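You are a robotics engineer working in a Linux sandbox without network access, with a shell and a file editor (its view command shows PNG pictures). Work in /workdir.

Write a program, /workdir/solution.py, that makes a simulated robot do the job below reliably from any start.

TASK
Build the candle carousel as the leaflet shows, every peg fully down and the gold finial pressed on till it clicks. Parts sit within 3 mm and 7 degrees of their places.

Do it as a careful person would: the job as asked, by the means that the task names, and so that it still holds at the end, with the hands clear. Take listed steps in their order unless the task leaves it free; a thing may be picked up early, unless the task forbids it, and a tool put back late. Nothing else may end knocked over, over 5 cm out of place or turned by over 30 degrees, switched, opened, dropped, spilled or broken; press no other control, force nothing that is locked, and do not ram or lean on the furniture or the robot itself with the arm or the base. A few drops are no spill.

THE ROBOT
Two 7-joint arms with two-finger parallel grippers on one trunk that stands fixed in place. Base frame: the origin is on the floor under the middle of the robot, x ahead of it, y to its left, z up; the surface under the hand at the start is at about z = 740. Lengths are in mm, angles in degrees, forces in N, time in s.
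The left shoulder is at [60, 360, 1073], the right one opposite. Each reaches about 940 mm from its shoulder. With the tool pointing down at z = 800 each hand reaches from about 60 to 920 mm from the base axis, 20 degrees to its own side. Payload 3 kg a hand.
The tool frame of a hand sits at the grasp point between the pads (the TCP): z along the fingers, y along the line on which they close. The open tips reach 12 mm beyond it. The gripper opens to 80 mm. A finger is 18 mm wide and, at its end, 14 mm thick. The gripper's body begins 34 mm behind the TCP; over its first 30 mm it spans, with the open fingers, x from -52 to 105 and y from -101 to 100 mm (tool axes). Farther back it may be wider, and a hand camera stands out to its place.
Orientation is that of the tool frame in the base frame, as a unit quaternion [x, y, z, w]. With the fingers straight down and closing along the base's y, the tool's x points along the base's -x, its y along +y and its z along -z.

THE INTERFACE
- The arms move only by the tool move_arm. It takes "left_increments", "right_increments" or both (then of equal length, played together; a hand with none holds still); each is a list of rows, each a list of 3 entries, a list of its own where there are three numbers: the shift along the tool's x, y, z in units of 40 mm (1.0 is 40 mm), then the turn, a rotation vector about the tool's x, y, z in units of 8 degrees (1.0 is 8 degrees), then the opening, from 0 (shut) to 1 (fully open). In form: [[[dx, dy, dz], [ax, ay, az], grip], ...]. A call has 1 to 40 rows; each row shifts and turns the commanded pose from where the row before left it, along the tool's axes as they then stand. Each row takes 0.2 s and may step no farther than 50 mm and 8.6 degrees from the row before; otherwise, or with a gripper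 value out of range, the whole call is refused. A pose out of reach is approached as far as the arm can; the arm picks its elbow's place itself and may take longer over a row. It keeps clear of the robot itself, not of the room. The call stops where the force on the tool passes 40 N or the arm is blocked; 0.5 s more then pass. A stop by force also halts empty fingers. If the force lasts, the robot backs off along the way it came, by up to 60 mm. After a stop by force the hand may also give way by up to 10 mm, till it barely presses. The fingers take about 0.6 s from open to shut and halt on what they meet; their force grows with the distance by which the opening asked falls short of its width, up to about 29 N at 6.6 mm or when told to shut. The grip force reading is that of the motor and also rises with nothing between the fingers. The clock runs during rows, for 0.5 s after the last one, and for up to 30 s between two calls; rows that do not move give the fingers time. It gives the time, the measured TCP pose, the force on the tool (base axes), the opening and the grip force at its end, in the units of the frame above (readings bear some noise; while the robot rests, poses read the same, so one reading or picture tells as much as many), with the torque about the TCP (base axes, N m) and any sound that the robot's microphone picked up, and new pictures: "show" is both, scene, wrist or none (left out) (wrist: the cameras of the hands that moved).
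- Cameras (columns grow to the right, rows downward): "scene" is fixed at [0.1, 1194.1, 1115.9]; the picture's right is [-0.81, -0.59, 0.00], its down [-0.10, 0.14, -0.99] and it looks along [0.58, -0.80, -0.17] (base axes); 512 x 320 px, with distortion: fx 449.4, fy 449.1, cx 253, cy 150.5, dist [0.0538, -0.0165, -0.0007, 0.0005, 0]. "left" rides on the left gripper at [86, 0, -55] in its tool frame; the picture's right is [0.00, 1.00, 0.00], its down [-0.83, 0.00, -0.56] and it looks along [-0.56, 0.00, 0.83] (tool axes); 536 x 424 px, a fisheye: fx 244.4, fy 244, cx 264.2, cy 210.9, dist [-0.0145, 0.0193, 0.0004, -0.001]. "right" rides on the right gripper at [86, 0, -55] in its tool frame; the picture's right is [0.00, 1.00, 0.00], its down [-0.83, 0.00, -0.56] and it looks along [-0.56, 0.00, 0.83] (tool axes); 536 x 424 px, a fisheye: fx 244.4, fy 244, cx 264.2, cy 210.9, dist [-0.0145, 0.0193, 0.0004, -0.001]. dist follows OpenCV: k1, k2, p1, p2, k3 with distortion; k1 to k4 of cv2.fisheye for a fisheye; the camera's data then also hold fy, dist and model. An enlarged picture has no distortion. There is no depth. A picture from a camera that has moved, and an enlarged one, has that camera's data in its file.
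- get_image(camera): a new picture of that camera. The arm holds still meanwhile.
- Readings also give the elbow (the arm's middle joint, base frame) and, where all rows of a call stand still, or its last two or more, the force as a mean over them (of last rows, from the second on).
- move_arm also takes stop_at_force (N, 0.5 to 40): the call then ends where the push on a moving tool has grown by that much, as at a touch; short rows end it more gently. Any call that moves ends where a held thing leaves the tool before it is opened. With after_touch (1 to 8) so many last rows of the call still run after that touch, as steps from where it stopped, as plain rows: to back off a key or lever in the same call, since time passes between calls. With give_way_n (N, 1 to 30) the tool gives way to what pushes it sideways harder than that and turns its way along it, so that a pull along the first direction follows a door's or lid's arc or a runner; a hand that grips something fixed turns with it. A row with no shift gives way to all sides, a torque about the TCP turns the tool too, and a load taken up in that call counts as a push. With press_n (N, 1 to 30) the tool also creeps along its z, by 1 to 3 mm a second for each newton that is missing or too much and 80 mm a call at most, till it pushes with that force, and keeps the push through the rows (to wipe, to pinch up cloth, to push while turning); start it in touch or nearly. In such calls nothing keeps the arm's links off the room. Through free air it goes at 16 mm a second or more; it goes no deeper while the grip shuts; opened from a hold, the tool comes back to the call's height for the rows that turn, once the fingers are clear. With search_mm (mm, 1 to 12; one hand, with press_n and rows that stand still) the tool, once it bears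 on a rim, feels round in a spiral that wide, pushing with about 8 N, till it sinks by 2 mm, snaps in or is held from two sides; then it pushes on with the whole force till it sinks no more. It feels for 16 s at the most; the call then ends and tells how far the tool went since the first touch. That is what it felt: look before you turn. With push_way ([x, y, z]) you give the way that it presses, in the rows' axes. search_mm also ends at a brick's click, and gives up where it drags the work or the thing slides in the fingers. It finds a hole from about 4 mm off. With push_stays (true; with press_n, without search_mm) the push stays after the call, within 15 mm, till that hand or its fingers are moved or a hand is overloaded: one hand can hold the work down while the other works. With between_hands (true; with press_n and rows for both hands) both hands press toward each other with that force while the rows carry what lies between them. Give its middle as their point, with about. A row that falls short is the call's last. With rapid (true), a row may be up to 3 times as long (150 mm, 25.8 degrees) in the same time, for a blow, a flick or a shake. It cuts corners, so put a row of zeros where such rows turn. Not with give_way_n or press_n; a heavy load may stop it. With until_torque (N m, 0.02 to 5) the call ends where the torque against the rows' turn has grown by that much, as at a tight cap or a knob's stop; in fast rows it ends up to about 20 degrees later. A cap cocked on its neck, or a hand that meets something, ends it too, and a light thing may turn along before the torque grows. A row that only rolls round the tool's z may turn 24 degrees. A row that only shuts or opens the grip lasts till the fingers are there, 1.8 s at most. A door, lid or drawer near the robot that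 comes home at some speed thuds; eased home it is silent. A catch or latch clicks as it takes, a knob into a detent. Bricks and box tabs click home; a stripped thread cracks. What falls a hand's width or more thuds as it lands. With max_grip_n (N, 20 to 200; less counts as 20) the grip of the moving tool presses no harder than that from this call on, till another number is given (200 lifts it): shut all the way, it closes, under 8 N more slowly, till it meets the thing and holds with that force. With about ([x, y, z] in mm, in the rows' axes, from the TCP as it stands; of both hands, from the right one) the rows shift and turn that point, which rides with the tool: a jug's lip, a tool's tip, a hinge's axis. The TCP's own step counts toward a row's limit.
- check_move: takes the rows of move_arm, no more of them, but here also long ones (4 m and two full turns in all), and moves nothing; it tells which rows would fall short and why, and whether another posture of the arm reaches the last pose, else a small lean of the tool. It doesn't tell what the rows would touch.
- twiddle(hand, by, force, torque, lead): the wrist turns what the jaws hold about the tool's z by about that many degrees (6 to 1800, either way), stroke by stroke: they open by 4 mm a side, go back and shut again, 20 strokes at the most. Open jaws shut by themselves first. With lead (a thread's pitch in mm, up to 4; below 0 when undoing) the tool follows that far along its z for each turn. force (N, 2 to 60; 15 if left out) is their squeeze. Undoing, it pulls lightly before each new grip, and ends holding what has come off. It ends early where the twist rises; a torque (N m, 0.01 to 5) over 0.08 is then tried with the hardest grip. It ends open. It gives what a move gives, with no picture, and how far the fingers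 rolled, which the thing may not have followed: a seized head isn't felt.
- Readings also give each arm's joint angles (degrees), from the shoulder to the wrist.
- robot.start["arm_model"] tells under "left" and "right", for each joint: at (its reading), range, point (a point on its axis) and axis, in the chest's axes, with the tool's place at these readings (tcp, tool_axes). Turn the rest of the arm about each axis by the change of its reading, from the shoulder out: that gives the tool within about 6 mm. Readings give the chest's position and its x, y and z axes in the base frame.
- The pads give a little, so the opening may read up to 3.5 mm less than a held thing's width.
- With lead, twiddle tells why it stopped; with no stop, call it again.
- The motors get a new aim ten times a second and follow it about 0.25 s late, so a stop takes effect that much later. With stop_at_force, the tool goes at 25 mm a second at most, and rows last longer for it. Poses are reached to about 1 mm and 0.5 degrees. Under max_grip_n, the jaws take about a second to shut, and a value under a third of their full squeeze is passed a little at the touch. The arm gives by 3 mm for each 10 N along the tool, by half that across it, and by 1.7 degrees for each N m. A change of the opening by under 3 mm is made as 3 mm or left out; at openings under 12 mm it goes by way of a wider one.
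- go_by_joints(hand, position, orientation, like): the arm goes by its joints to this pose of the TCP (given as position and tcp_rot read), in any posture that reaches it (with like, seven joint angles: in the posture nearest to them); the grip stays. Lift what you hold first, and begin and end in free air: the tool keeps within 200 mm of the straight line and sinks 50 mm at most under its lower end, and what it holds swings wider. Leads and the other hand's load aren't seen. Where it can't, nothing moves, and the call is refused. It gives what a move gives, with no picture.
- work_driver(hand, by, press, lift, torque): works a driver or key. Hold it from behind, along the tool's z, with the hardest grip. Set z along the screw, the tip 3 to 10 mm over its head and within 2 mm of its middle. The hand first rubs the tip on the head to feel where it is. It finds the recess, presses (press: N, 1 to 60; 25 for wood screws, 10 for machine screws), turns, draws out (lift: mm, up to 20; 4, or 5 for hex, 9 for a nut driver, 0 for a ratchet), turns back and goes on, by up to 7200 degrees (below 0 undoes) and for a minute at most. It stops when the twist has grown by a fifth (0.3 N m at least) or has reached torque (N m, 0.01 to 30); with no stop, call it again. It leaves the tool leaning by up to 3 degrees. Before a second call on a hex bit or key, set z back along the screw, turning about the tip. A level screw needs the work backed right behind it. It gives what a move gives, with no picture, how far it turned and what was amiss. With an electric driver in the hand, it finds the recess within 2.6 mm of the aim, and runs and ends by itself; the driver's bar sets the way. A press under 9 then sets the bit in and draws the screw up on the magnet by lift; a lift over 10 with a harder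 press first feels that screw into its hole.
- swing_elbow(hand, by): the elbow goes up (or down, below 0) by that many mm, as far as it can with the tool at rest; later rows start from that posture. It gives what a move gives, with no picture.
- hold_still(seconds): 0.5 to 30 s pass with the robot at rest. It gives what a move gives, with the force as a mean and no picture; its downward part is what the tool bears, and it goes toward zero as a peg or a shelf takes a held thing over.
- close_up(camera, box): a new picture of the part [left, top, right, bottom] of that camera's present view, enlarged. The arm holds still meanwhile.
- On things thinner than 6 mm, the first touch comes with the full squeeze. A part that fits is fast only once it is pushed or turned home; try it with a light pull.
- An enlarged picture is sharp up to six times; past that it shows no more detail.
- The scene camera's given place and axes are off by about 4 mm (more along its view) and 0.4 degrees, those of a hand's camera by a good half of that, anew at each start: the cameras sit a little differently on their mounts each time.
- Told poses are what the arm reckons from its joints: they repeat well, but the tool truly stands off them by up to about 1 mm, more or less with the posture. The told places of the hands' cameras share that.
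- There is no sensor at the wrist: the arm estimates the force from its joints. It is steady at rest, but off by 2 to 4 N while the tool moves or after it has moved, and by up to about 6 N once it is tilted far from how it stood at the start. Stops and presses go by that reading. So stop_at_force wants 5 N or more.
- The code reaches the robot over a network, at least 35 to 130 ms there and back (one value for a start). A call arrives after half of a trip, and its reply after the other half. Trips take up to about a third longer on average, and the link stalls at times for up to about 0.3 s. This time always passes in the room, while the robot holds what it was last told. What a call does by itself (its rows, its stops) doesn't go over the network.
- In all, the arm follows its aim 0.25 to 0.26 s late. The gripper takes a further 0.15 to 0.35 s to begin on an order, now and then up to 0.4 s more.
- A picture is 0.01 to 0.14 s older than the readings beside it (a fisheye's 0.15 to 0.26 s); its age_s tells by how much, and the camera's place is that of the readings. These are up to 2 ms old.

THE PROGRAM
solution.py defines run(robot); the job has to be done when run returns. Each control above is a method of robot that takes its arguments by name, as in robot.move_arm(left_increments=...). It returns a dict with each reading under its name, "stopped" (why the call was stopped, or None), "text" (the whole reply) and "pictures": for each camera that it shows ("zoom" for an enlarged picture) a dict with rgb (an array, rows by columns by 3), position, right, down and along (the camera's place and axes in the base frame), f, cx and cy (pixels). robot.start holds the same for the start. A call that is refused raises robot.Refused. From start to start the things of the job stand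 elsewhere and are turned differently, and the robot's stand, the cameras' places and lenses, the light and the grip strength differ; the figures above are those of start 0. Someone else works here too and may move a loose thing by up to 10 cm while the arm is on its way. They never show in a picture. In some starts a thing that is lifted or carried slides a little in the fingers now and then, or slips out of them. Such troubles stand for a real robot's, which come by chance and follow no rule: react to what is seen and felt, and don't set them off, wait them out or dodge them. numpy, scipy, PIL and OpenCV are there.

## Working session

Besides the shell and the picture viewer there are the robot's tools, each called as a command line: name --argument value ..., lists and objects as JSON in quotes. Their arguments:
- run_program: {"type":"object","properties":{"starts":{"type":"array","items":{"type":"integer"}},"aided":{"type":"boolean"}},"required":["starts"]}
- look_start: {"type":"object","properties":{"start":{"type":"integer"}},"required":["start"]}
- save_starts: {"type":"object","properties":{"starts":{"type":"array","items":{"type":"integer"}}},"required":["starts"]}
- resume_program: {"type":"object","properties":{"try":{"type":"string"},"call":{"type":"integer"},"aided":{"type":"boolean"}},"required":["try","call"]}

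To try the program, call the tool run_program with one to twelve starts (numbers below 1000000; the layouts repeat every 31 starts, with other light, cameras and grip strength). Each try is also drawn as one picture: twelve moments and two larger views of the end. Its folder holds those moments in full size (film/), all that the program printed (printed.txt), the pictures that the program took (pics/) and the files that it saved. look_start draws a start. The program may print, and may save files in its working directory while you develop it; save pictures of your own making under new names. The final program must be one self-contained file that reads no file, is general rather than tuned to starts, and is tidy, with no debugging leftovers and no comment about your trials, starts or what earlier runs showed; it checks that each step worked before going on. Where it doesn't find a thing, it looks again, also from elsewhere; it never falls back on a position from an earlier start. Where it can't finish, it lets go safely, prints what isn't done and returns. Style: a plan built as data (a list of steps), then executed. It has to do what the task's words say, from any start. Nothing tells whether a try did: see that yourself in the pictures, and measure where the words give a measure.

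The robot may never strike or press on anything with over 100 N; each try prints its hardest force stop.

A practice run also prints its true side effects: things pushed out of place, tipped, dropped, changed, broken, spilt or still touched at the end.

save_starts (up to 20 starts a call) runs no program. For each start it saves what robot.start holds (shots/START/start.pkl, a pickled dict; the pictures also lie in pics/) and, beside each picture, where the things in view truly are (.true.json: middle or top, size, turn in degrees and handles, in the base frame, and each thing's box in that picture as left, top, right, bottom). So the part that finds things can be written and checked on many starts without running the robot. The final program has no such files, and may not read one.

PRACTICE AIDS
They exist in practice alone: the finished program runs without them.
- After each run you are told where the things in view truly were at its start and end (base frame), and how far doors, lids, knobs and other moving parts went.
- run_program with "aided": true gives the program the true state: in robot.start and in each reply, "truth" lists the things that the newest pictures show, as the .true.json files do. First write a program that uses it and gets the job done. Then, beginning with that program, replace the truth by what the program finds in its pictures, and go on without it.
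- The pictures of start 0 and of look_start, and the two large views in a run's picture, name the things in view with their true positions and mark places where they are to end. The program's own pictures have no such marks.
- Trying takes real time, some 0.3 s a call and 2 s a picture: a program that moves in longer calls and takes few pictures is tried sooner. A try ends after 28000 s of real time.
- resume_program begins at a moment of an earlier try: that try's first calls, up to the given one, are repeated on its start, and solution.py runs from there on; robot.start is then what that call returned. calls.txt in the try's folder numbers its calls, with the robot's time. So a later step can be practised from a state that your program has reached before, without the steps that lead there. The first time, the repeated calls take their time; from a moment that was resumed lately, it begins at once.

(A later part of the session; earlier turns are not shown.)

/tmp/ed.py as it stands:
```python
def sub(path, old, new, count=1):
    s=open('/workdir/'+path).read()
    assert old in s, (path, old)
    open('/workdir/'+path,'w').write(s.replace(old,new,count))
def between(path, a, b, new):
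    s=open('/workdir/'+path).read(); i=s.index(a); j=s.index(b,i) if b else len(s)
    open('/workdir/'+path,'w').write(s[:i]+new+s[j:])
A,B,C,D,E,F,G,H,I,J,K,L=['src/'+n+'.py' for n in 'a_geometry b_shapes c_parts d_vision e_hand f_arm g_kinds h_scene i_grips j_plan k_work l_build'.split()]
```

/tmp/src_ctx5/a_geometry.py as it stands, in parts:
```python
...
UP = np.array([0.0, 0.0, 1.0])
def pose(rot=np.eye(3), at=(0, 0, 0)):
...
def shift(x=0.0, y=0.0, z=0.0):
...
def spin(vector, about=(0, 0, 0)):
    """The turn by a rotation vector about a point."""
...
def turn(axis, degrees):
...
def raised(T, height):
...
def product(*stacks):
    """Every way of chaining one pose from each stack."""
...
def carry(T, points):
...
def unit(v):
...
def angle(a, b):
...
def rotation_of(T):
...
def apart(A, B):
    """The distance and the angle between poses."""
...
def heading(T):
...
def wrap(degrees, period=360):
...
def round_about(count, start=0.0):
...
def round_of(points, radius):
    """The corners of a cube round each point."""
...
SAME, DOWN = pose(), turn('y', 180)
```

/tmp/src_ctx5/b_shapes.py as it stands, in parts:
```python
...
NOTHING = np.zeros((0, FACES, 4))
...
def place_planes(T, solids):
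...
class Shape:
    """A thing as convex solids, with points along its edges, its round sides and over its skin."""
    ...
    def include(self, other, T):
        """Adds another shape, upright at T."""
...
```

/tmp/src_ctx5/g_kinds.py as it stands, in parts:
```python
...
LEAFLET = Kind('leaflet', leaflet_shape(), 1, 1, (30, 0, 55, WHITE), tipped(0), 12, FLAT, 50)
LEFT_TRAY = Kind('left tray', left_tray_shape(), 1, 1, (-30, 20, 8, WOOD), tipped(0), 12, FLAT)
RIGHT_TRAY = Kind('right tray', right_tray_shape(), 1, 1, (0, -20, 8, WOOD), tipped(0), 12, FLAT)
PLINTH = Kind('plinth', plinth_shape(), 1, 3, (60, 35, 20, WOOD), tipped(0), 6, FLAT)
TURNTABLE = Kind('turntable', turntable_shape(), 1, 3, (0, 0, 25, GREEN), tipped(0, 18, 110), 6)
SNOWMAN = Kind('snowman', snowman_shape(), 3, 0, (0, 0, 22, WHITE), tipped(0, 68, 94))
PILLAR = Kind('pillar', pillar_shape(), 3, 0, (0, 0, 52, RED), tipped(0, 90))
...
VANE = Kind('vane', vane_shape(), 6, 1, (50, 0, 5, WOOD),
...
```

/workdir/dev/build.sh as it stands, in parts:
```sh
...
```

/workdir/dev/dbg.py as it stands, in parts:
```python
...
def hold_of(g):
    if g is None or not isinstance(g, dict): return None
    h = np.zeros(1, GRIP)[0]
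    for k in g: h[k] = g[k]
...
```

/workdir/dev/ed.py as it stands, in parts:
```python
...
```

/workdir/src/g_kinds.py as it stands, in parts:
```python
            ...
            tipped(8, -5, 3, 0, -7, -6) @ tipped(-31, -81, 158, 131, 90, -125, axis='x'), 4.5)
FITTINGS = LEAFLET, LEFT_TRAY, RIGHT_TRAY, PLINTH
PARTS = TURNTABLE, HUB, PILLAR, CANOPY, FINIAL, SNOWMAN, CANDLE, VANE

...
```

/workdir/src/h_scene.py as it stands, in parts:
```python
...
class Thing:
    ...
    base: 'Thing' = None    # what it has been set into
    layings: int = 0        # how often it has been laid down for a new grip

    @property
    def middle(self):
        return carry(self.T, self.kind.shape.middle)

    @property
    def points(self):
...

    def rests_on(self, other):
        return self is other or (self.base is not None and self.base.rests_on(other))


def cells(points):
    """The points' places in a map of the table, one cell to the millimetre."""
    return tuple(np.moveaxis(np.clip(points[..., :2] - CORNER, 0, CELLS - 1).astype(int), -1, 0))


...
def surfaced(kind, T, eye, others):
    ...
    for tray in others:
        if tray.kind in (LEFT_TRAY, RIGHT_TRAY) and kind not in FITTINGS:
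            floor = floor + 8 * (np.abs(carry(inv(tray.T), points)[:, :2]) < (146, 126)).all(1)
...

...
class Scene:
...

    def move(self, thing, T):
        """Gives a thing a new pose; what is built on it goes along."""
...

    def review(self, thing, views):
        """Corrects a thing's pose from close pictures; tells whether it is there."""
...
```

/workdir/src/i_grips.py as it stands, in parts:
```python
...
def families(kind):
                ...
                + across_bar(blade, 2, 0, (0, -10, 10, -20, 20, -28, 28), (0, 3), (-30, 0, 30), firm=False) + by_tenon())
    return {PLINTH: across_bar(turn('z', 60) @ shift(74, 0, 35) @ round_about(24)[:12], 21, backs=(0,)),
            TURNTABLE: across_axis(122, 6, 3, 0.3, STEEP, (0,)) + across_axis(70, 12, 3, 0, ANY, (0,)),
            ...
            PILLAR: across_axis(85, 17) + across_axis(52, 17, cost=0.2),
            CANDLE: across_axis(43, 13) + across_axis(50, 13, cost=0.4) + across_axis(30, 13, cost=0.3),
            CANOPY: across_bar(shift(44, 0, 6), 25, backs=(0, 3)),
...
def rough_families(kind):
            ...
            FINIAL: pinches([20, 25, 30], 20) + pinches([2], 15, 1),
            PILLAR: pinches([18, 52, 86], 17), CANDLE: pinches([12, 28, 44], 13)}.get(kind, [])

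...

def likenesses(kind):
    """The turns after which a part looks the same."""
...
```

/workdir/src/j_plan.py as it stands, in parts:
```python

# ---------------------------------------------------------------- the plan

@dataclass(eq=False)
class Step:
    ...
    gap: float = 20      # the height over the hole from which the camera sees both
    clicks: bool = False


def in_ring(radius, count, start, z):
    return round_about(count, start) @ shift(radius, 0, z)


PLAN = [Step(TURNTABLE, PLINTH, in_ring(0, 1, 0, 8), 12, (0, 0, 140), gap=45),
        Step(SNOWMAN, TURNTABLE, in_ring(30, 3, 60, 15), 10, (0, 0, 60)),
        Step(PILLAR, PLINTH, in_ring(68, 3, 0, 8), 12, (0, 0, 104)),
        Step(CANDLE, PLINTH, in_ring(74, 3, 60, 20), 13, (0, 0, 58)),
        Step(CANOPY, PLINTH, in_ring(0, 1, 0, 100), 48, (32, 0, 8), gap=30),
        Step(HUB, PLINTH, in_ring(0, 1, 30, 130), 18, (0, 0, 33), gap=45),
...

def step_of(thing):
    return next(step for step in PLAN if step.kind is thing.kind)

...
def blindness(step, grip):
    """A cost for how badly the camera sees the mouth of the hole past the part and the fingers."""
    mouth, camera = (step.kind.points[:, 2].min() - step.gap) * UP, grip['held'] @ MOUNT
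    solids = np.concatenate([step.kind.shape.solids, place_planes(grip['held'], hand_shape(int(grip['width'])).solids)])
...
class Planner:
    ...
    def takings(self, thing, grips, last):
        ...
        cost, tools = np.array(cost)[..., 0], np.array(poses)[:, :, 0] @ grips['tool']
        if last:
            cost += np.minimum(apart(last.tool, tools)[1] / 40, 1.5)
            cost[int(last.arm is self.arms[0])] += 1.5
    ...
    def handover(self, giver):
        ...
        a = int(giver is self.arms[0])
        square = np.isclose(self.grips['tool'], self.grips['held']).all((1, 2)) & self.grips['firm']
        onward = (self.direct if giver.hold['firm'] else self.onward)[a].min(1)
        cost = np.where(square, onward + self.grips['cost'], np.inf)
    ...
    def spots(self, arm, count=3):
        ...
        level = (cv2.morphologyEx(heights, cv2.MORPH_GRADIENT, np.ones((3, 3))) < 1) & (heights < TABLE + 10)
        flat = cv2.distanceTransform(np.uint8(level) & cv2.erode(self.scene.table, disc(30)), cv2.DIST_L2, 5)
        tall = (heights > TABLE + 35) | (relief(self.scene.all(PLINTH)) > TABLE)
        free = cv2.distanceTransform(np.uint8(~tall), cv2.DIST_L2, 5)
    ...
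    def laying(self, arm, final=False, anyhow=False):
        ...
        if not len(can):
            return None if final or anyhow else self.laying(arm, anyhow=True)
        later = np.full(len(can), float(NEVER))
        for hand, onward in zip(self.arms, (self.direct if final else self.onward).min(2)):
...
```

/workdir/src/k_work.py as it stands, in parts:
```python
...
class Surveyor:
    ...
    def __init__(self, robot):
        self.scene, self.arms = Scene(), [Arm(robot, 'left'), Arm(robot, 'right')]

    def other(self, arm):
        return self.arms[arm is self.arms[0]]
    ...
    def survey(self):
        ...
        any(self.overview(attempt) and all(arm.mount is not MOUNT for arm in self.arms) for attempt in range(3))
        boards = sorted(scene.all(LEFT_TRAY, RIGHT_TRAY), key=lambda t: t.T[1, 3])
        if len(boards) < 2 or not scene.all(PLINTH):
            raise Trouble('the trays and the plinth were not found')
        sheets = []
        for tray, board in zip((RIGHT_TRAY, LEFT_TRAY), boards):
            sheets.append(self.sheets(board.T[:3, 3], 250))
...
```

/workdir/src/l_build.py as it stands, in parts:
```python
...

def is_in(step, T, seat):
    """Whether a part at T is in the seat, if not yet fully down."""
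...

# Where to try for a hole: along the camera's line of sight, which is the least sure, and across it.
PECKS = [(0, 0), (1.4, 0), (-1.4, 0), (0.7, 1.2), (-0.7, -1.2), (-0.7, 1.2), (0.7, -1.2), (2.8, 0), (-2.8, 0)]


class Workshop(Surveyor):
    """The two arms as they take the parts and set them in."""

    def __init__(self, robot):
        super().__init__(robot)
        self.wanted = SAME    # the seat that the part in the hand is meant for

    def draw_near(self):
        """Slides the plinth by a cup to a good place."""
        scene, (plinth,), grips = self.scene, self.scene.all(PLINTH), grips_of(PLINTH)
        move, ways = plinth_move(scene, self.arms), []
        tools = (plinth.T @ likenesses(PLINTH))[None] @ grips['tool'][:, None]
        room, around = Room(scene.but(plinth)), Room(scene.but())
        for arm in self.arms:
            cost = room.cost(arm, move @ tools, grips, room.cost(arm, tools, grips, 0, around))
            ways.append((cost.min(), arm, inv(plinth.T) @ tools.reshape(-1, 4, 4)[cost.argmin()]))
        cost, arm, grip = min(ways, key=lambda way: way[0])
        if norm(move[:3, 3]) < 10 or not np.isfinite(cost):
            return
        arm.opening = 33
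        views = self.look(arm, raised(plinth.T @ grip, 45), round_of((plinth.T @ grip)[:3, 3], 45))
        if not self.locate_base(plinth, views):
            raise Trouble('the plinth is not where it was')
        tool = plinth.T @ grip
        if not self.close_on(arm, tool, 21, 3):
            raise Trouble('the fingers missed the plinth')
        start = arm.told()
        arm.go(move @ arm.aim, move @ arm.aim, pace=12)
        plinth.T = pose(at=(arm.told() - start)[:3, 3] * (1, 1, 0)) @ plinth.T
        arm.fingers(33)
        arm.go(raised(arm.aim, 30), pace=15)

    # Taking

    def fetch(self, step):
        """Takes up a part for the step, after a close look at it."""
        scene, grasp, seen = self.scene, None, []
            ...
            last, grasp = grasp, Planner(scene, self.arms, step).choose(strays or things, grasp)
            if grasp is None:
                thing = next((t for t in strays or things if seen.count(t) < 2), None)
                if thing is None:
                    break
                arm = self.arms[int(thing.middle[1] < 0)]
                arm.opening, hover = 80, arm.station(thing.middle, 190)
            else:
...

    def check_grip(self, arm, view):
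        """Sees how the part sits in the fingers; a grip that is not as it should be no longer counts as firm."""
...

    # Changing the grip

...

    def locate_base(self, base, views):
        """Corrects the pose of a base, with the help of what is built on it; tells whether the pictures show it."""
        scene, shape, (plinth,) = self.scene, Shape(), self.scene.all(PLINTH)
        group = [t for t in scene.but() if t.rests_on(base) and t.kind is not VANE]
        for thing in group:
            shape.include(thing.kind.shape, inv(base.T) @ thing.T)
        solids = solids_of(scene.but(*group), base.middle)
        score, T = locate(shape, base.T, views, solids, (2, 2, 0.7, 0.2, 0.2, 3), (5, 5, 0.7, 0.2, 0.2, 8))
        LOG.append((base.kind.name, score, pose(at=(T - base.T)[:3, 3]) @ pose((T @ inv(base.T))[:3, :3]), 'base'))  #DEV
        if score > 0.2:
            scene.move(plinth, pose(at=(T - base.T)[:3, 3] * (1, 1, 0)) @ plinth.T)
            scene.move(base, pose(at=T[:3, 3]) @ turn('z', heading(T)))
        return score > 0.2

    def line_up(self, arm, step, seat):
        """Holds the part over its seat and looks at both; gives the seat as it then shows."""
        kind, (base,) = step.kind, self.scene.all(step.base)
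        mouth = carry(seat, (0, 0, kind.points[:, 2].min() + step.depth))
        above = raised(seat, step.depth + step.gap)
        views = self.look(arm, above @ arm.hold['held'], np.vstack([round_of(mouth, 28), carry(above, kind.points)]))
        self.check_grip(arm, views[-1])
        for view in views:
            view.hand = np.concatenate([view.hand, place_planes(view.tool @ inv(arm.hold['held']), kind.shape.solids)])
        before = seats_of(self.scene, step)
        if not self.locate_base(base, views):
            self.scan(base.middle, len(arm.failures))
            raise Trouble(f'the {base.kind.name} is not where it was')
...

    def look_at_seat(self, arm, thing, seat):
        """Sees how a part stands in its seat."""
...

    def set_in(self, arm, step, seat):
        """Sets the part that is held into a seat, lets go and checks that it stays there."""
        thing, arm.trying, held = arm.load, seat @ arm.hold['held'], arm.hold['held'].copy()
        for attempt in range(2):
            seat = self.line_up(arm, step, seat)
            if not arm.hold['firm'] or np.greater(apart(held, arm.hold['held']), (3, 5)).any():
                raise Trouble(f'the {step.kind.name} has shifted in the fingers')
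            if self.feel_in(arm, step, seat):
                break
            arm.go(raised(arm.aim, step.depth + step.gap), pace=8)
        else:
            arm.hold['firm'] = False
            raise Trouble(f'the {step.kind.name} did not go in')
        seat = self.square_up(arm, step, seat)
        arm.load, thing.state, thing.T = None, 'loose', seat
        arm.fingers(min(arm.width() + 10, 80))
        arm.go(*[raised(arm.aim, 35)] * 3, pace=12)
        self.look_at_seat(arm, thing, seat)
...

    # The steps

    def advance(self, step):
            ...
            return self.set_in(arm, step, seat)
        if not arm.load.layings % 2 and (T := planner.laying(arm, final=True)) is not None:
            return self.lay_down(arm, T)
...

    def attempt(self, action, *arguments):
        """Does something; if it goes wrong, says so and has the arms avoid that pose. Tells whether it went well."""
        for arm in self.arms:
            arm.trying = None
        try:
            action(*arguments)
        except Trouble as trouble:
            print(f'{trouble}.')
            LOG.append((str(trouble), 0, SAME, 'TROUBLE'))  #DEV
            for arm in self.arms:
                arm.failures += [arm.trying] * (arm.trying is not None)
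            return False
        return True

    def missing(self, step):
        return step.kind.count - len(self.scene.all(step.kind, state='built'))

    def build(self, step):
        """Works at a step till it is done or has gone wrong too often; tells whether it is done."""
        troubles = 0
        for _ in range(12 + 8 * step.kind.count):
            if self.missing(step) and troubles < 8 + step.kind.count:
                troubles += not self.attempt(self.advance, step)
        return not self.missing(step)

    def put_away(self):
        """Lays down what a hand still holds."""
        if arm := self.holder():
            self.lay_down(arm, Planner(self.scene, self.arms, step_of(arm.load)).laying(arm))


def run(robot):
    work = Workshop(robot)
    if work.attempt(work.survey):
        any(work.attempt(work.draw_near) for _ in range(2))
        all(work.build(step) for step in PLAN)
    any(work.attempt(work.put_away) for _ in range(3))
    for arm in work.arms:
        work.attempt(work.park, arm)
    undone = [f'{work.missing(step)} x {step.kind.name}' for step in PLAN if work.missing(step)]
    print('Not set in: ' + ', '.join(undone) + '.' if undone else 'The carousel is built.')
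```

```bash
cd /workdir && cat > /tmp/e.py <<'EOF'
exec(open('/workdir/dev/ed.py').read())
sub(G,"FITTINGS = LEAFLET, LEFT_TRAY, RIGHT_TRAY, PLINTH\n","TRAYS = LEFT_TRAY, RIGHT_TRAY\nFITTINGS = LEAFLET, *TRAYS, PLINTH\n")
for f in (H,J,K):
    s=open(f).read().replace("in (LEFT_TRAY, RIGHT_TRAY)","in TRAYS").replace("all(LEFT_TRAY, RIGHT_TRAY","all(*TRAYS"); open(f,'w').write(s)
sub(H,"""    layings: int = 0        # how often it has been laid down for a new grip
""","""    layings: int = 0        # how often it has been laid down for a new grip
    misses: int = 0         # how often it did not go in
""")
sub(H,"""

def cells(points):""","""
    def lies_on(self, tray):
        return tray.kind in TRAYS and self.kind in PARTS and (np.abs(carry(inv(tray.T), self.middle)) < (150, 130, 99)).all()


def joined(things, T):
    \"\"\"The things as one shape, in the axes of T.\"\"\"
    shape = Shape()
    for thing in things:
        shape.include(thing.kind.shape, inv(T) @ thing.T)
    return shape


def cells(points):""")
sub(H,"""    def move(self, thing, T):""","""    def carried_by(self, thing):
        \"\"\"The thing and all that goes with it when it is slid.\"\"\"
        return [t for t in self.but() if t.rests_on(thing) or t.lies_on(thing)]

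    def front(self):
        return min(t.points[:, 0].min() for t in self.all(*TRAYS))

    def move(self, thing, T):""")
sub(H,"""    def review(self, thing, views):""","""    def locate_base(self, base, views):
        \"\"\"Corrects the pose of a base, with the help of what is built on it; gives it as it leans, or None if it is gone.\"\"\"
        group, spins = [t for t in self.but() if t.rests_on(base)], base.kind in PARTS
        firm, lean = [t for t in group if t.kind is not VANE], 1.5 if spins else 0.2
        for again in (spins, False):
            shape, solids = joined(firm, base.T), solids_of(self.but(*firm), base.middle)
            score, T = locate(shape, base.T, views, solids, (2, 2, 0.7, lean, lean, 3), (5, 5, 0.7, lean, lean, 8))
            if not again:
                break
            shape, solids = joined(group, base.T), solids_of(self.but(*group), base.middle)
            turns = np.arange(-180, 180, 5)
            scores = [rate(shape, P[None], views, 1.2, solids, 1500)[0] for P in T @ turn('z', turns)]
            best = turns[np.argmax(scores * (1 - np.abs(turns) / 6000))]
            LOG.append((base.kind.name, best, shift(max(scores), scores[36], np.median(scores)) @ shift(*99 * np.array([max(scores), scores[36], np.median(scores)])), 'sweep'))  #DEV
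            if abs(best) <= 5:
                break
            self.move(base, base.T @ turn('z', wrap(heading(T) - heading(base.T)) + best))
        LOG.append((base.kind.name, score, pose(at=(T - base.T)[:3, 3]) @ pose((T @ inv(base.T))[:3, :3]), 'base'))  #DEV
        if score < 0.2:
            return None
        if spins:
            self.move(base.root, pose(at=(T - base.T)[:3, 3] * (1, 1, 0)) @ base.root.T)
        self.move(base, pose(at=T[:3, 3]) @ turn('z', heading(T)))
        return T

    def review(self, thing, views):""")
sub(H,"""    def rests_on(self, other):""","""    @property
    def root(self):
        return self.base.root if self.base else self

    def rests_on(self, other):""")
sub(K,"""        sheets = []
        for tray, board""","""        scene.table[:max(0, int(scene.front()) - 80 - CORNER[0])] = 0
        sheets = []
        for tray, board""")
# grips
sub(I,"""    return {PLINTH: across_bar(turn('z', 60) @ shift(74, 0, 35) @ round_about(24)[:12], 21, backs=(0,)),""",
"""    deep = (0, 3, 6, 8.5)
    return {PLINTH: across_bar(turn('z', 60) @ shift(74, 0, 35) @ round_about(24)[:12], 21, backs=(0,)),
            RIGHT_TRAY: across_bar(shift([-30, -65, -100], -60, 20), 26, backs=(0, 3)),""")
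sub(I,"CANDLE: across_axis(43, 13) + across_axis(50, 13, cost=0.4) + across_axis(30, 13, cost=0.3),",
"CANDLE: sum((across_axis(z, 13, cost=cost, backs=deep) for z, cost in ((43, 0), (50, 0.4), (30, 0.3))), []),")
sub(I,"CANDLE: pinches([12, 28, 44], 13)}","CANDLE: pinches([10, 28, 44], 13, backs=(6, 8.5))}")
# plan
sub(J,"""# ---------------------------------------------------------------- the plan
""","""# ---------------------------------------------------------------- the leaflet
""")
sub(J,"""    clicks: bool = False
""","""    clicks: bool = False

    @cached_property
    def tip(self):
        \"\"\"The point of a part that goes in first.\"\"\"
        return self.kind.points[:, 2].min() * UP

    @cached_property
    def mouth(self):
        \"\"\"Where that point enters, in the axes of the seat.\"\"\"
        return self.tip + self.depth * UP
""")
between(J,"PLAN = [Step(","def step_of","""STEPS = [Step(TURNTABLE, PLINTH, in_ring(0, 1, 0, 8), 12, (0, 0, 140), gap=45),
         Step(SNOWMAN, TURNTABLE, in_ring(30, 3, 60, 15), 10, (0, 0, 60)),
         Step(PILLAR, PLINTH, in_ring(68, 3, 0, 8), 12, (0, 0, 104)),
         Step(CANDLE, PLINTH, in_ring(74, 3, 60, 20), 13, (0, 0, 58)),
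         Step(CANOPY, PLINTH, in_ring(0, 1, 0, 100), 48, (32, 0, 8), gap=30),
         Step(HUB, PLINTH, in_ring(0, 1, 30, 130), 18, (0, 0, 33), gap=45),
         Step(FINIAL, HUB, in_ring(0, 1, 0, 24), 9, (0, 0, 42), clicks=True),
         Step(VANE, HUB, in_ring(19, 6, 0, 24), 12, (7, 0, 10))]


""")
sub(J,"for step in PLAN if","for step in STEPS if")
sub(J,"mouth, camera = (step.kind.points[:, 2].min() - step.gap) * UP,","mouth, camera = step.tip - step.gap * UP,")
sub(J,"""        if last:
            cost += np.minimum""","""        if thing.kind is VANE and thing.T[2, 2, ] > 0.99:
            cost[:, ~are_square(grips)] = np.inf
        if last:
            cost += np.minimum""".replace("2, 2, ]","2, 2]"))
sub(J,"""        square = np.isclose(self.grips['tool'], self.grips['held']).all((1, 2)) & self.grips['firm']
""","""        square = are_square(self.grips) & self.grips['firm']
""")
sub(I,"""def likenesses(kind):""","""def are_square(grips):
    \"\"\"Which of the grips leave the part as it is when the fingers close.\"\"\"
    return np.isclose(grips['tool'], grips['held']).all((1, 2))


def likenesses(kind):""")
sub(J,"""        flat = cv2.distanceTransform(np.uint8(level) & cv2.erode(self.scene.table, disc(30)), cv2.DIST_L2, 5)
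""","""        level &= cv2.distanceTransform(np.uint8(relief(self.scene.all(*TRAYS, PLINTH)) == TABLE), cv2.DIST_L2, 5) < 110
        level[:int(self.scene.front()) - CORNER[0]] = False
        flat = cv2.distanceTransform(np.uint8(level) & cv2.erode(self.scene.table, disc(30)), cv2.DIST_L2, 5)
""")
sub(J,"            return None if final or anyhow else self.laying(arm, anyhow=True)\n","            return None\n")

between(L,"def is_in(step","def is_in(step","""def tray_move(scene, tray, arm):
    \"\"\"A short slide that brings what is on a tray within reach, clear of everything else; None if there is no need.\"\"\"
    load, moves = scene.carried_by(tray), np.mgrid[-130:1:5, -90:91:5, 0:1].reshape(3, -1).T
    places = np.reshape([t.T[:3, 3] for t in load if t is not tray], (-1, 1, 3)) - arm.shoulder
    farthest = norm(places[..., :2], axis=2).max(initial=0)
    if farthest < 780:
        return None
    beyond = norm((places + moves)[..., :2], axis=2).max(0) - min(800, farthest - 40)
    rim = tray.points[(np.abs(tray.kind.points[:, :2]) > (149, 129)).any(1)][::7]
    heights = Room(scene.but(*load)).maps[3]
    touches = [(heights[cells(rim + share * moves[:, None])] > TABLE).sum(1) for share in np.linspace(0, 1, 6)]
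    cost = np.where(np.max(touches, 0) > touches[0], np.inf, 3 * np.maximum(beyond, 0) + norm(moves, axis=1))
    return pose(at=moves[cost.argmin()]) if norm(moves[cost.argmin()]) > 10 else None


""")
between(L,"# Where to try for a hole","    # Taking","""# Where to try for a hole: along the camera's line of sight, which is the least sure, and across it.
PECKS = [(0, 0), (0, 0), (0, 0), (1.2, 0), (-1.2, 0), (0, 1), (0, -1)]


class Workshop(Surveyor):
    \"\"\"The two arms as they take the parts and set them in.\"\"\"

    def __init__(self, robot):
        super().__init__(robot)
        self.wanted = SAME    # the seat that the part in the hand is meant for
        self.places = {}      # where each tray stood before it was slid

    # Sliding and turning

    def shove(self, thing, move, handle):
        \"\"\"Slides or turns a thing where it stands, by a handle.\"\"\"
        scene, grips, ways = self.scene, grips_of(handle.kind), []
        tools = (handle.T @ likenesses(handle.kind))[None] @ grips['tool'][:, None]
        before, after, around = Room(scene.but(handle)), Room(scene.but(*scene.carried_by(thing))), Room(scene.but())
        for arm in self.arms:
            cost = after.cost(arm, move @ tools, grips, before.cost(arm, tools, grips, grips['cost'][:, None], around))
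            best = np.unravel_index(cost.argmin(), cost.shape)
            ways.append((cost[best], arm, grips[best[0]], tools[best]))
        cost, arm, grip, tool = min(ways, key=lambda way: way[0])
        if not np.isfinite(cost):
            raise Trouble(f'there is no way to take hold of the {handle.kind.name}')
        arm.opening, arm.trying, start = grip['opening'] + 2, tool, thing.T
        if scene.locate_base(thing, self.look(arm, raised(tool, 45), round_of(tool[:3, 3], 65))) is None:
            self.scan(thing.middle, self.troubles)
            raise Trouble(f'the {thing.kind.name} is not where it was')
        tool, move = (thing.T @ inv(start) @ T for T in (tool, move @ start @ inv(thing.T)))
        if not self.close_on(arm, tool, grip['width'], 3):
            raise Trouble(f'the fingers missed the {handle.kind.name}')
        goal, start = move @ thing.T, arm.aim
        arm.go(*[move @ start] * 3, pace=8)
        change = arm.aim @ inv(start)
        for other in scene.carried_by(thing):
            other.T = change @ other.T
        arm.fingers(grip['opening'] + 2)
        arm.go(arm.aim @ shift(z=-APPROACH), *[raised(arm.aim @ shift(z=-APPROACH), 25)] * 4, pace=12)
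        T = scene.locate_base(thing, [arm.zoom(round_of((change @ tool)[:3, 3], 65))])
        if T is None or np.greater(apart(thing.T, goal), (10, 2.5 if thing.kind in PARTS else 10)).any():
            raise Trouble(f'the {thing.kind.name} did not follow the hand')

    def draw_near(self):
        \"\"\"Slides the plinth by a cup to a good place.\"\"\"
        (plinth,), move = self.scene.all(PLINTH), plinth_move(self.scene, self.arms)
        if norm(move[:3, 3]) > 10:
            self.shove(plinth, move, plinth)

    def slide_back(self):
        \"\"\"Slides the trays back to where they stood.\"\"\"
        for tray, T in self.places.items():
            if apart(tray.T, T)[0] > 15:
                self.shove(tray, T @ inv(tray.T), tray)

    def look_over(self, base):
        \"\"\"Two pictures of the whole carousel from above, from which the plinth and a base on it are corrected.\"\"\"
        arm = self.arms[self.troubles % 2]
        points = np.vstack([t.points[::20] for t in self.scene.carried_by(base.root)])
        arm.opening = 80
        views = self.look(arm, arm.station(base.root.T[:3, 3] + 130 * UP, 210), points)
        if any(self.scene.locate_base(thing, views) is None for thing in (base.root, base)):
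            self.scan(base.middle, self.troubles)
            raise Trouble(f'the {base.kind.name} is not where it was')
        return views

    def true_up(self, kind):
        \"\"\"Turns a base that spins freely to the heading that the leaflet shows.\"\"\"
        (base,) = self.scene.all(kind)
        self.look_over(base)
        off = wrap(heading(seats_of(self.scene, step_of(base))[0]) - heading(base.T), 360 / kind.fold)
        LOG.append((kind.name, off, SAME, 'heading'))  #DEV
        if abs(off) > 2:
            self.shove(base, spin(off * UP, base.T[:3, 3]), (self.scene.all(FINIAL, state='built') or [base])[0])

""")
sub(L,"""            if grasp is None:
                thing = next(""","""            if grasp is None:
                (tray,) = scene.all(RIGHT_TRAY)
                if step.kind is VANE and (move := tray_move(scene, tray, self.arms[1])) is not None:
                    self.places.setdefault(tray, tray.T)
                    return self.shove(tray, move, tray)
                thing = next(""")
between(L,"    def check_grip","    # Changing the grip","""    def check_grip(self, arm, view, solids=NOTHING):
        \"\"\"Sees how the part sits in the fingers; a grip that is not as it should be no longer counts as firm.\"\"\"
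        hold, shape = arm.hold, arm.load.kind.shape
        solids, view = place_planes(inv(view.tool), solids), view.within(view.tool)
        slack, wide = (0.2, 0.1, 0.3, 2, 2, 2), (1.5, 0.1, 3, 2, 8, 2) if hold['firm'] else (3, 0.5, 3, 10, 10, 10)

        def near(guess):
            return locate(shape, inv(guess), [view], solids, slack, wide, guess[:3, 3])
        guesses = [hold['held']] + [hold['tool']] * bool(apart(hold['held'], hold['tool'])[1] > 4)
        score, T = max(map(near, guesses), key=lambda pair: pair[0])
        if score < 0.42:
            slid = hold['held'] @ product(shift([-5, 0, 5]), shift(z=[-10, -5, 0, 5]), turn('y', np.arange(-60, 61, 10)))
            again = near(max(slid, key=lambda guess: rate(shape, inv(guess)[None], [view], 2, solids)[0]))
            score, T = again if again[0] > score + 0.06 else (score, T)
        LOG.append((arm.load.kind.name, score, hold['held'] @ T, f'grip w{arm.width()}'))  #DEV
        if score > 0.2:
            hold['tool'] = hold['held'] = inv(T)
        hold['firm'] &= score > 0.2 and abs(arm.width() + 0.5 - hold['width']) < 2.2
        arm.load.T = arm.told() @ inv(hold['held'])

""")
between(L,"    def locate_base(self","    def look_at_seat","""    def sight(self, arm, step, own, views, touching=False):
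        \"\"\"Where pictures of the part over its base show a seat (own is that seat in the base's axes).\"\"\"
        scene, (base,), held = self.scene, self.scene.all(step.base), arm.hold['held'].copy()
        self.check_grip(arm, views[-1])
        if not arm.hold['firm'] or np.greater(apart(held, arm.hold['held']), (6, 8)).any():
            raise Trouble(f'the {step.kind.name} has shifted in the fingers')
        for view in views:
            view.hand = np.concatenate([view.hand, place_planes(view.tool @ inv(arm.hold['held']), step.kind.shape.solids)])
        if (T := scene.locate_base(base, views)) is None:
            self.scan(base.middle, self.troubles)
            raise Trouble(f'the {base.kind.name} is not where it was')
        mouth = carry(T @ own, step.mouth)
        gap, ray = (carry(arm.load.T, step.tip) - mouth)[2], mouth - views[-1].eye
        if touching and abs(gap) < 3.5:
            mouth += unit(ray) * np.clip(gap / unit(ray)[2], -3.5, 3.5)
        seat = pose(at=mouth - step.mouth) @ turn('z', heading(T @ own))
        if touching: LOG.append((step.kind.name, gap, pose(at=mouth - carry(arm.load.T, step.tip)) @ pose(at=(0, 0, 0)), f'touch ray {unit(ray).round(2)}'))  #DEV
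        if np.isinf(Room(scene.but(), True).cost(arm, (seat @ arm.hold['held'])[None, None], arm.hold[None], 0)).any():
            raise Trouble(f'there is no room for the hand over the {base.kind.name}')
        return seat

    def feel_in(self, arm, step, own):
        \"\"\"Lowers the part gently into its seat; each time that it meets a rim, it looks how far it is off.\"\"\"
        scene, (base,), kind = self.scene, self.scene.all(step.base), step.kind
        above, around = raised(base.T @ own, step.depth + step.gap), round_of(carry(base.T @ own, step.mouth), 28)
        views = self.look(arm, above @ arm.hold['held'], np.vstack([around, carry(above, kind.points)]))
        seat, height = self.sight(arm, step, own, views), step.depth + 8
        for along, aside in PECKS:
            tool = seat @ arm.hold['held']
            way = unit(across((seat - tool @ MOUNT)[:3, 3], UP))
            start = pose(at=along * way + aside * np.cross(UP, way) + height * UP) @ tool
            top = max(start[2, 3], arm.aim[2, 3])
            arm.go(*[raised(T, top - T[2, 3]) for T in (arm.aim, start, start)], start, start, pace=12)
            height = arm.lower(tool[2, 3] - 2, 5) - tool[2, 3]
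            LOG.append((kind.name, height, pose(at=(arm.told() - start)[:3, 3] * (1, 1, 0)), f'down {along} {aside} ' + arm.heard))  #DEV
            if height < min(step.depth, 12) - 4.5:
                if kind is VANE:
                    self.check_grip(arm, arm.view_load(), solids_of(scene.but(), seat[:3, 3]))
                    if angle(arm.load.T[:3, 2], UP) > 9:
                        raise Trouble(f'the {kind.name} has tipped in the fingers')
                return
            view = arm.zoom(np.vstack([around, carry(raised(seat, height), kind.points)]))
            seat = self.sight(arm, step, own, [view], touching=True)
            height = (arm.load.T - seat)[2, 3] + 5
        arm.load.misses += 1
        arm.hold['firm'] = arm.load.misses % 2
        raise Trouble(f'the {kind.name} did not go in')

""")
between(L,"    def set_in(self","    # The steps","""    def set_in(self, arm, step, seat):
        \"\"\"Sets the part that is held into a seat, lets go and checks that it stays there.\"\"\"
        thing, (base,), arm.trying = arm.load, self.scene.all(step.base), seat @ arm.hold['held']
        own = inv(base.T) @ seat
        try:
            self.feel_in(arm, step, own)
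        except Trouble:
            arm.go(raised(arm.aim, 20), pace=5)
            raise
        seat = base.T @ own
        arm.load, thing.state, thing.T = None, 'loose', seat
        arm.fingers(min(arm.width() + 10, 80))
        arm.go(*[raised(arm.aim, 35)] * 4, pace=12)
        self.look_at_seat(arm, thing, seat)
        self.finish(arm, step, thing, seat)

""")
between(L,"    def attempt(self",None,"""    def attempt(self, action, *arguments):
        \"\"\"Does something; if it goes wrong, says so and has the arms avoid that pose. Tells whether it went well.\"\"\"
        for arm in self.arms:
            arm.trying = None
        try:
            action(self, *arguments)
        except Trouble as trouble:
            print(f'{trouble}.')
            LOG.append((str(trouble), 0, SAME, 'TROUBLE'))  #DEV
            self.troubles += 1
            for arm in self.arms:
                arm.failures += [arm.trying] * (arm.trying is not None)
            return False
        return True

    def missing(self, step):
        return step.kind.count - len(self.scene.all(step.kind, state='built'))

    def build(self, step):
        \"\"\"Works at a step of the leaflet till it is done or has gone wrong too often.\"\"\"
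        limit = self.troubles + 8 + step.kind.count
        for _ in range(12 + 8 * step.kind.count):
            if self.missing(step) and self.troubles < limit:
                self.attempt(Workshop.advance, step)
        if self.missing(step):
            raise Trouble(f'{self.missing(step)} x {step.kind.name} could not be set in')

    def inspect(self):
        \"\"\"Looks the carousel over; a part that does not show in its seat is looked at closely and set in anew.\"\"\"
        scene = self.scene
        views = self.look_over(scene.all(HUB)[0])
        for thing in scene.all(CANDLE, FINIAL, VANE, state='built'):
            solids = solids_of(scene.but(thing), thing.middle)
            score, T = locate(thing.kind.shape, thing.T, views, solids, (1, 1, 1, 3, 3, 3), (1, 1, 1, 3, 3, 3), np.zeros(3))
            shown = views[-1].visible(thing.points[::9], solids).mean()
            LOG.append((thing.kind.name, score, inv(thing.T) @ T, f'inspect {shown:.2f}'))  #DEV
            if shown > 0.7 and (score < 0.2 or not is_in(step_of(thing), T, thing.T)):
                thing.state, thing.base = 'loose', None
        for step in STEPS:
            self.build(step)

    def put_away(self):
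        \"\"\"Lays down what a hand still holds.\"\"\"
        if arm := self.holder():
            planner = Planner(self.scene, self.arms, step_of(arm.load))
            T = planner.laying(arm)
            self.lay_down(arm, planner.laying(arm, anyhow=True) if T is None else T)

    def withdraw(self):
        for arm in self.arms:
            self.park(arm)


# ---------------------------------------------------------------- the plan

@dataclass
class Task:
    words: str
    action: object
    arguments: tuple = ()
    tries: int = 3
    basic: bool = False      # what follows builds on it
    tidying: bool = False    # it is done even if the building has had to stop


def make_plan():
    plan = [Task('find the parts', Workshop.survey, tries=1, basic=True),
            Task('bring the plinth within reach', Workshop.draw_near)]
    for step in STEPS:
        plan.append(Task(f'set in {step.kind.count} x {step.kind.name}', Workshop.build, (step,), tries=1, basic=True))
        if step.base is TURNTABLE:
            plan.append(Task('turn the snowmen toward the candles', Workshop.true_up, (TURNTABLE,)))
    return plan + [Task('look the carousel over', Workshop.inspect),
                   Task('turn the vanes as the leaflet shows', Workshop.true_up, (HUB,)),
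                   Task('lay down what is still held', Workshop.put_away, tidying=True),
                   Task('slide the trays back', Workshop.slide_back, tidying=True),
                   Task('take the hands away', Workshop.withdraw, tidying=True)]


def run(robot):
    work, undone = Workshop(robot), []
    for task in make_plan():
        skipped = any(earlier.basic for earlier in undone) and not task.tidying
        if skipped or not any(work.attempt(task.action, *task.arguments) for _ in range(task.tries)):
            undone.append(task)
    print('Not done: ' + '; '.join(task.words for task in undone) + '.' if undone else 'The carousel is built.')
""")
sub(K,"""Arm(robot, 'right')]
""","""Arm(robot, 'right')]
        self.troubles = 0    # how often something has gone wrong; each time it looks from somewhere else
""")
sub(L,"""        if not arm.load.layings % 2 and""","""        if not arm.load.layings % 2 and""")
EOF
python3 /tmp/e.py && dev/build.sh dev/dbg.py && sed -i 's/in PLAN/in STEPS/' dev/t_plan.py dev/t_why.py
cat > /tmp/t.py <<'EOF'
exec(open('/workdir/dev/show.py').read().split("if __name__")[0])
def scene_of(v):
    sc=Scene(); sc.things=v.things
    for t,r in zip(v.things,v.st['things']): t.base=None if r[3] is None else v.things[r[3]]
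    return sc
for run,ns,kind in (('020_start25',(101,103),TURNTABLE),('020_start25',(138,140),TURNTABLE),('020_start25',(200,202),TURNTABLE),('020_start25',(235,),TURNTABLE),('020_start3',(132,134),TURNTABLE),('020_start3',(174,),TURNTABLE)):
    vs=[load_view(run,n) for n in ns]; sc=scene_of(vs[-1]); LOG.clear()
    for v in vs:
        h=[t for t in v.things if t.state=='held'][0]; v.hand=np.concatenate([v.hand,place_planes(h.T,h.kind.shape.solids)])
    t0=time.time(); T=sc.locate_base(sc.all(kind)[0],vs)
    print(run,ns,[(l[3],round(l[1],2),l[2][:3,3],rotation_of(l[2])) for l in LOG],time.time()-t0)
EOF
python3 /tmp/t.py
```

```text
2243 solution.py
020_start25 (101, 103) [('sweep', np.int64(120), array([74.7 , 71.63, 66.19]), array([0., 0., 0.])), ('base', np.float64(0.65), array([-1.05,  1.86, -0.74]), array([ 0.49,  0.24, -0.45]))] 1.2238752841949463
020_start25 (138, 140) [('sweep', np.int64(-20), array([73.36, 65.22, 65.53]), array([0., 0., 0.])), ('base', np.float64(0.7), array([ 0.56, -1.25,  0.43]), array([-0.28,  0.07, -1.09]))] 1.1638569831848145
020_start25 (200, 202) [('sweep', np.int64(-140), array([60.2 , 53.4 , 53.55]), array([0., 0., 0.])), ('base', np.float64(0.51), array([-0.75, -0.65,  0.32]), array([-0.27,  0.04, -0.93]))] 0.9437694549560547
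020_start25 (235,) [('sweep', np.int64(-20), array([56.76, 50.76, 50.83]), array([0., 0., 0.])), ('base', np.float64(0.61), array([ 0.93, -0.43,  0.78]), array([ 0.12, -0.05, -1.34]))] 0.42930102348327637
020_start3 (132, 134) [('sweep', np.int64(0), array([56.95, 56.95, 34.42]), array([0., 0., 0.])), ('base', np.float64(0.41), array([-0.68, -2.06, -0.42]), array([-0.1 ,  0.3 ,  2.51]))] 1.306196928024292
020_start3 (174,) [('sweep', np.int64(120), array([50.01, 33.51, 24.98]), array([0., 0., 0.])), ('base', np.float64(0.41), array([ 0.15, -0.13,  0.38]), array([-1.24,  1.14,  0.3 ]))] 0.5605936050415039
```

```bash
cd /workdir && cat > /tmp/t.py <<'EOF'
exec(open('/workdir/dev/show.py').read().split("if __name__")[0])
vs=[load_view('020_start25',n) for n in (101,103)]
tt=[t for t in vs[1].things if t.kind is TURNTABLE][0]; pl=[t for t in vs[1].things if t.kind is PLINTH]
sol=solids_of(pl,tt.middle)
T=locate(tt.kind.shape,tt.T,vs,sol,(2,2,.7,1.5,1.5,3),(5,5,.7,1.5,1.5,8))[1]
print(np.array([rate(tt.kind.shape,P[None],vs,1.2,sol,1500)[0] for P in T@turn('z',np.arange(-180,180,5))]).reshape(3,-1)*100)
print(np.array([len(edges_in(vs[1],tt.kind.shape,P,sol,1500)) for P in T@turn('z',np.arange(-180,180,5))]).reshape(3,-1))
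EOF
python3 /tmp/t.py
```

```text
[[65.06 64.89 64.67 65.24 65.73 65.68 66.4  66.82 66.87 67.43 67.85 68.37 71.75 69.18 66.75 66.37 65.35 65.1  65.38 64.96 64.76 65.23 64.62 64.64]
 [64.92 64.75 64.95 65.37 65.48 65.67 66.49 66.73 67.07 67.43 67.58 68.32 72.02 69.42 66.98 66.19 65.32 65.22 65.58 65.37 65.34 65.64 65.78 65.98]
 [66.46 66.58 66.79 67.17 67.94 68.42 68.79 69.53 70.25 70.17 71.22 72.35 74.78 73.14 70.54 69.2  68.4  67.95 67.48 67.48 65.44 65.51 65.53 64.76]]
[[395 396 395 395 396 395 390 387 381 381 382 385 388 393 396 395 395 395 395 395 396 395 395 397]
 [395 395 396 395 395 396 390 387 382 382 380 384 389 393 396 396 394 396 396 395 395 396 396 395]
 [396 394 395 396 395 395 391 387 381 381 382 384 390 393 395 396 396 395 394 396 395 395 396 395]]
```

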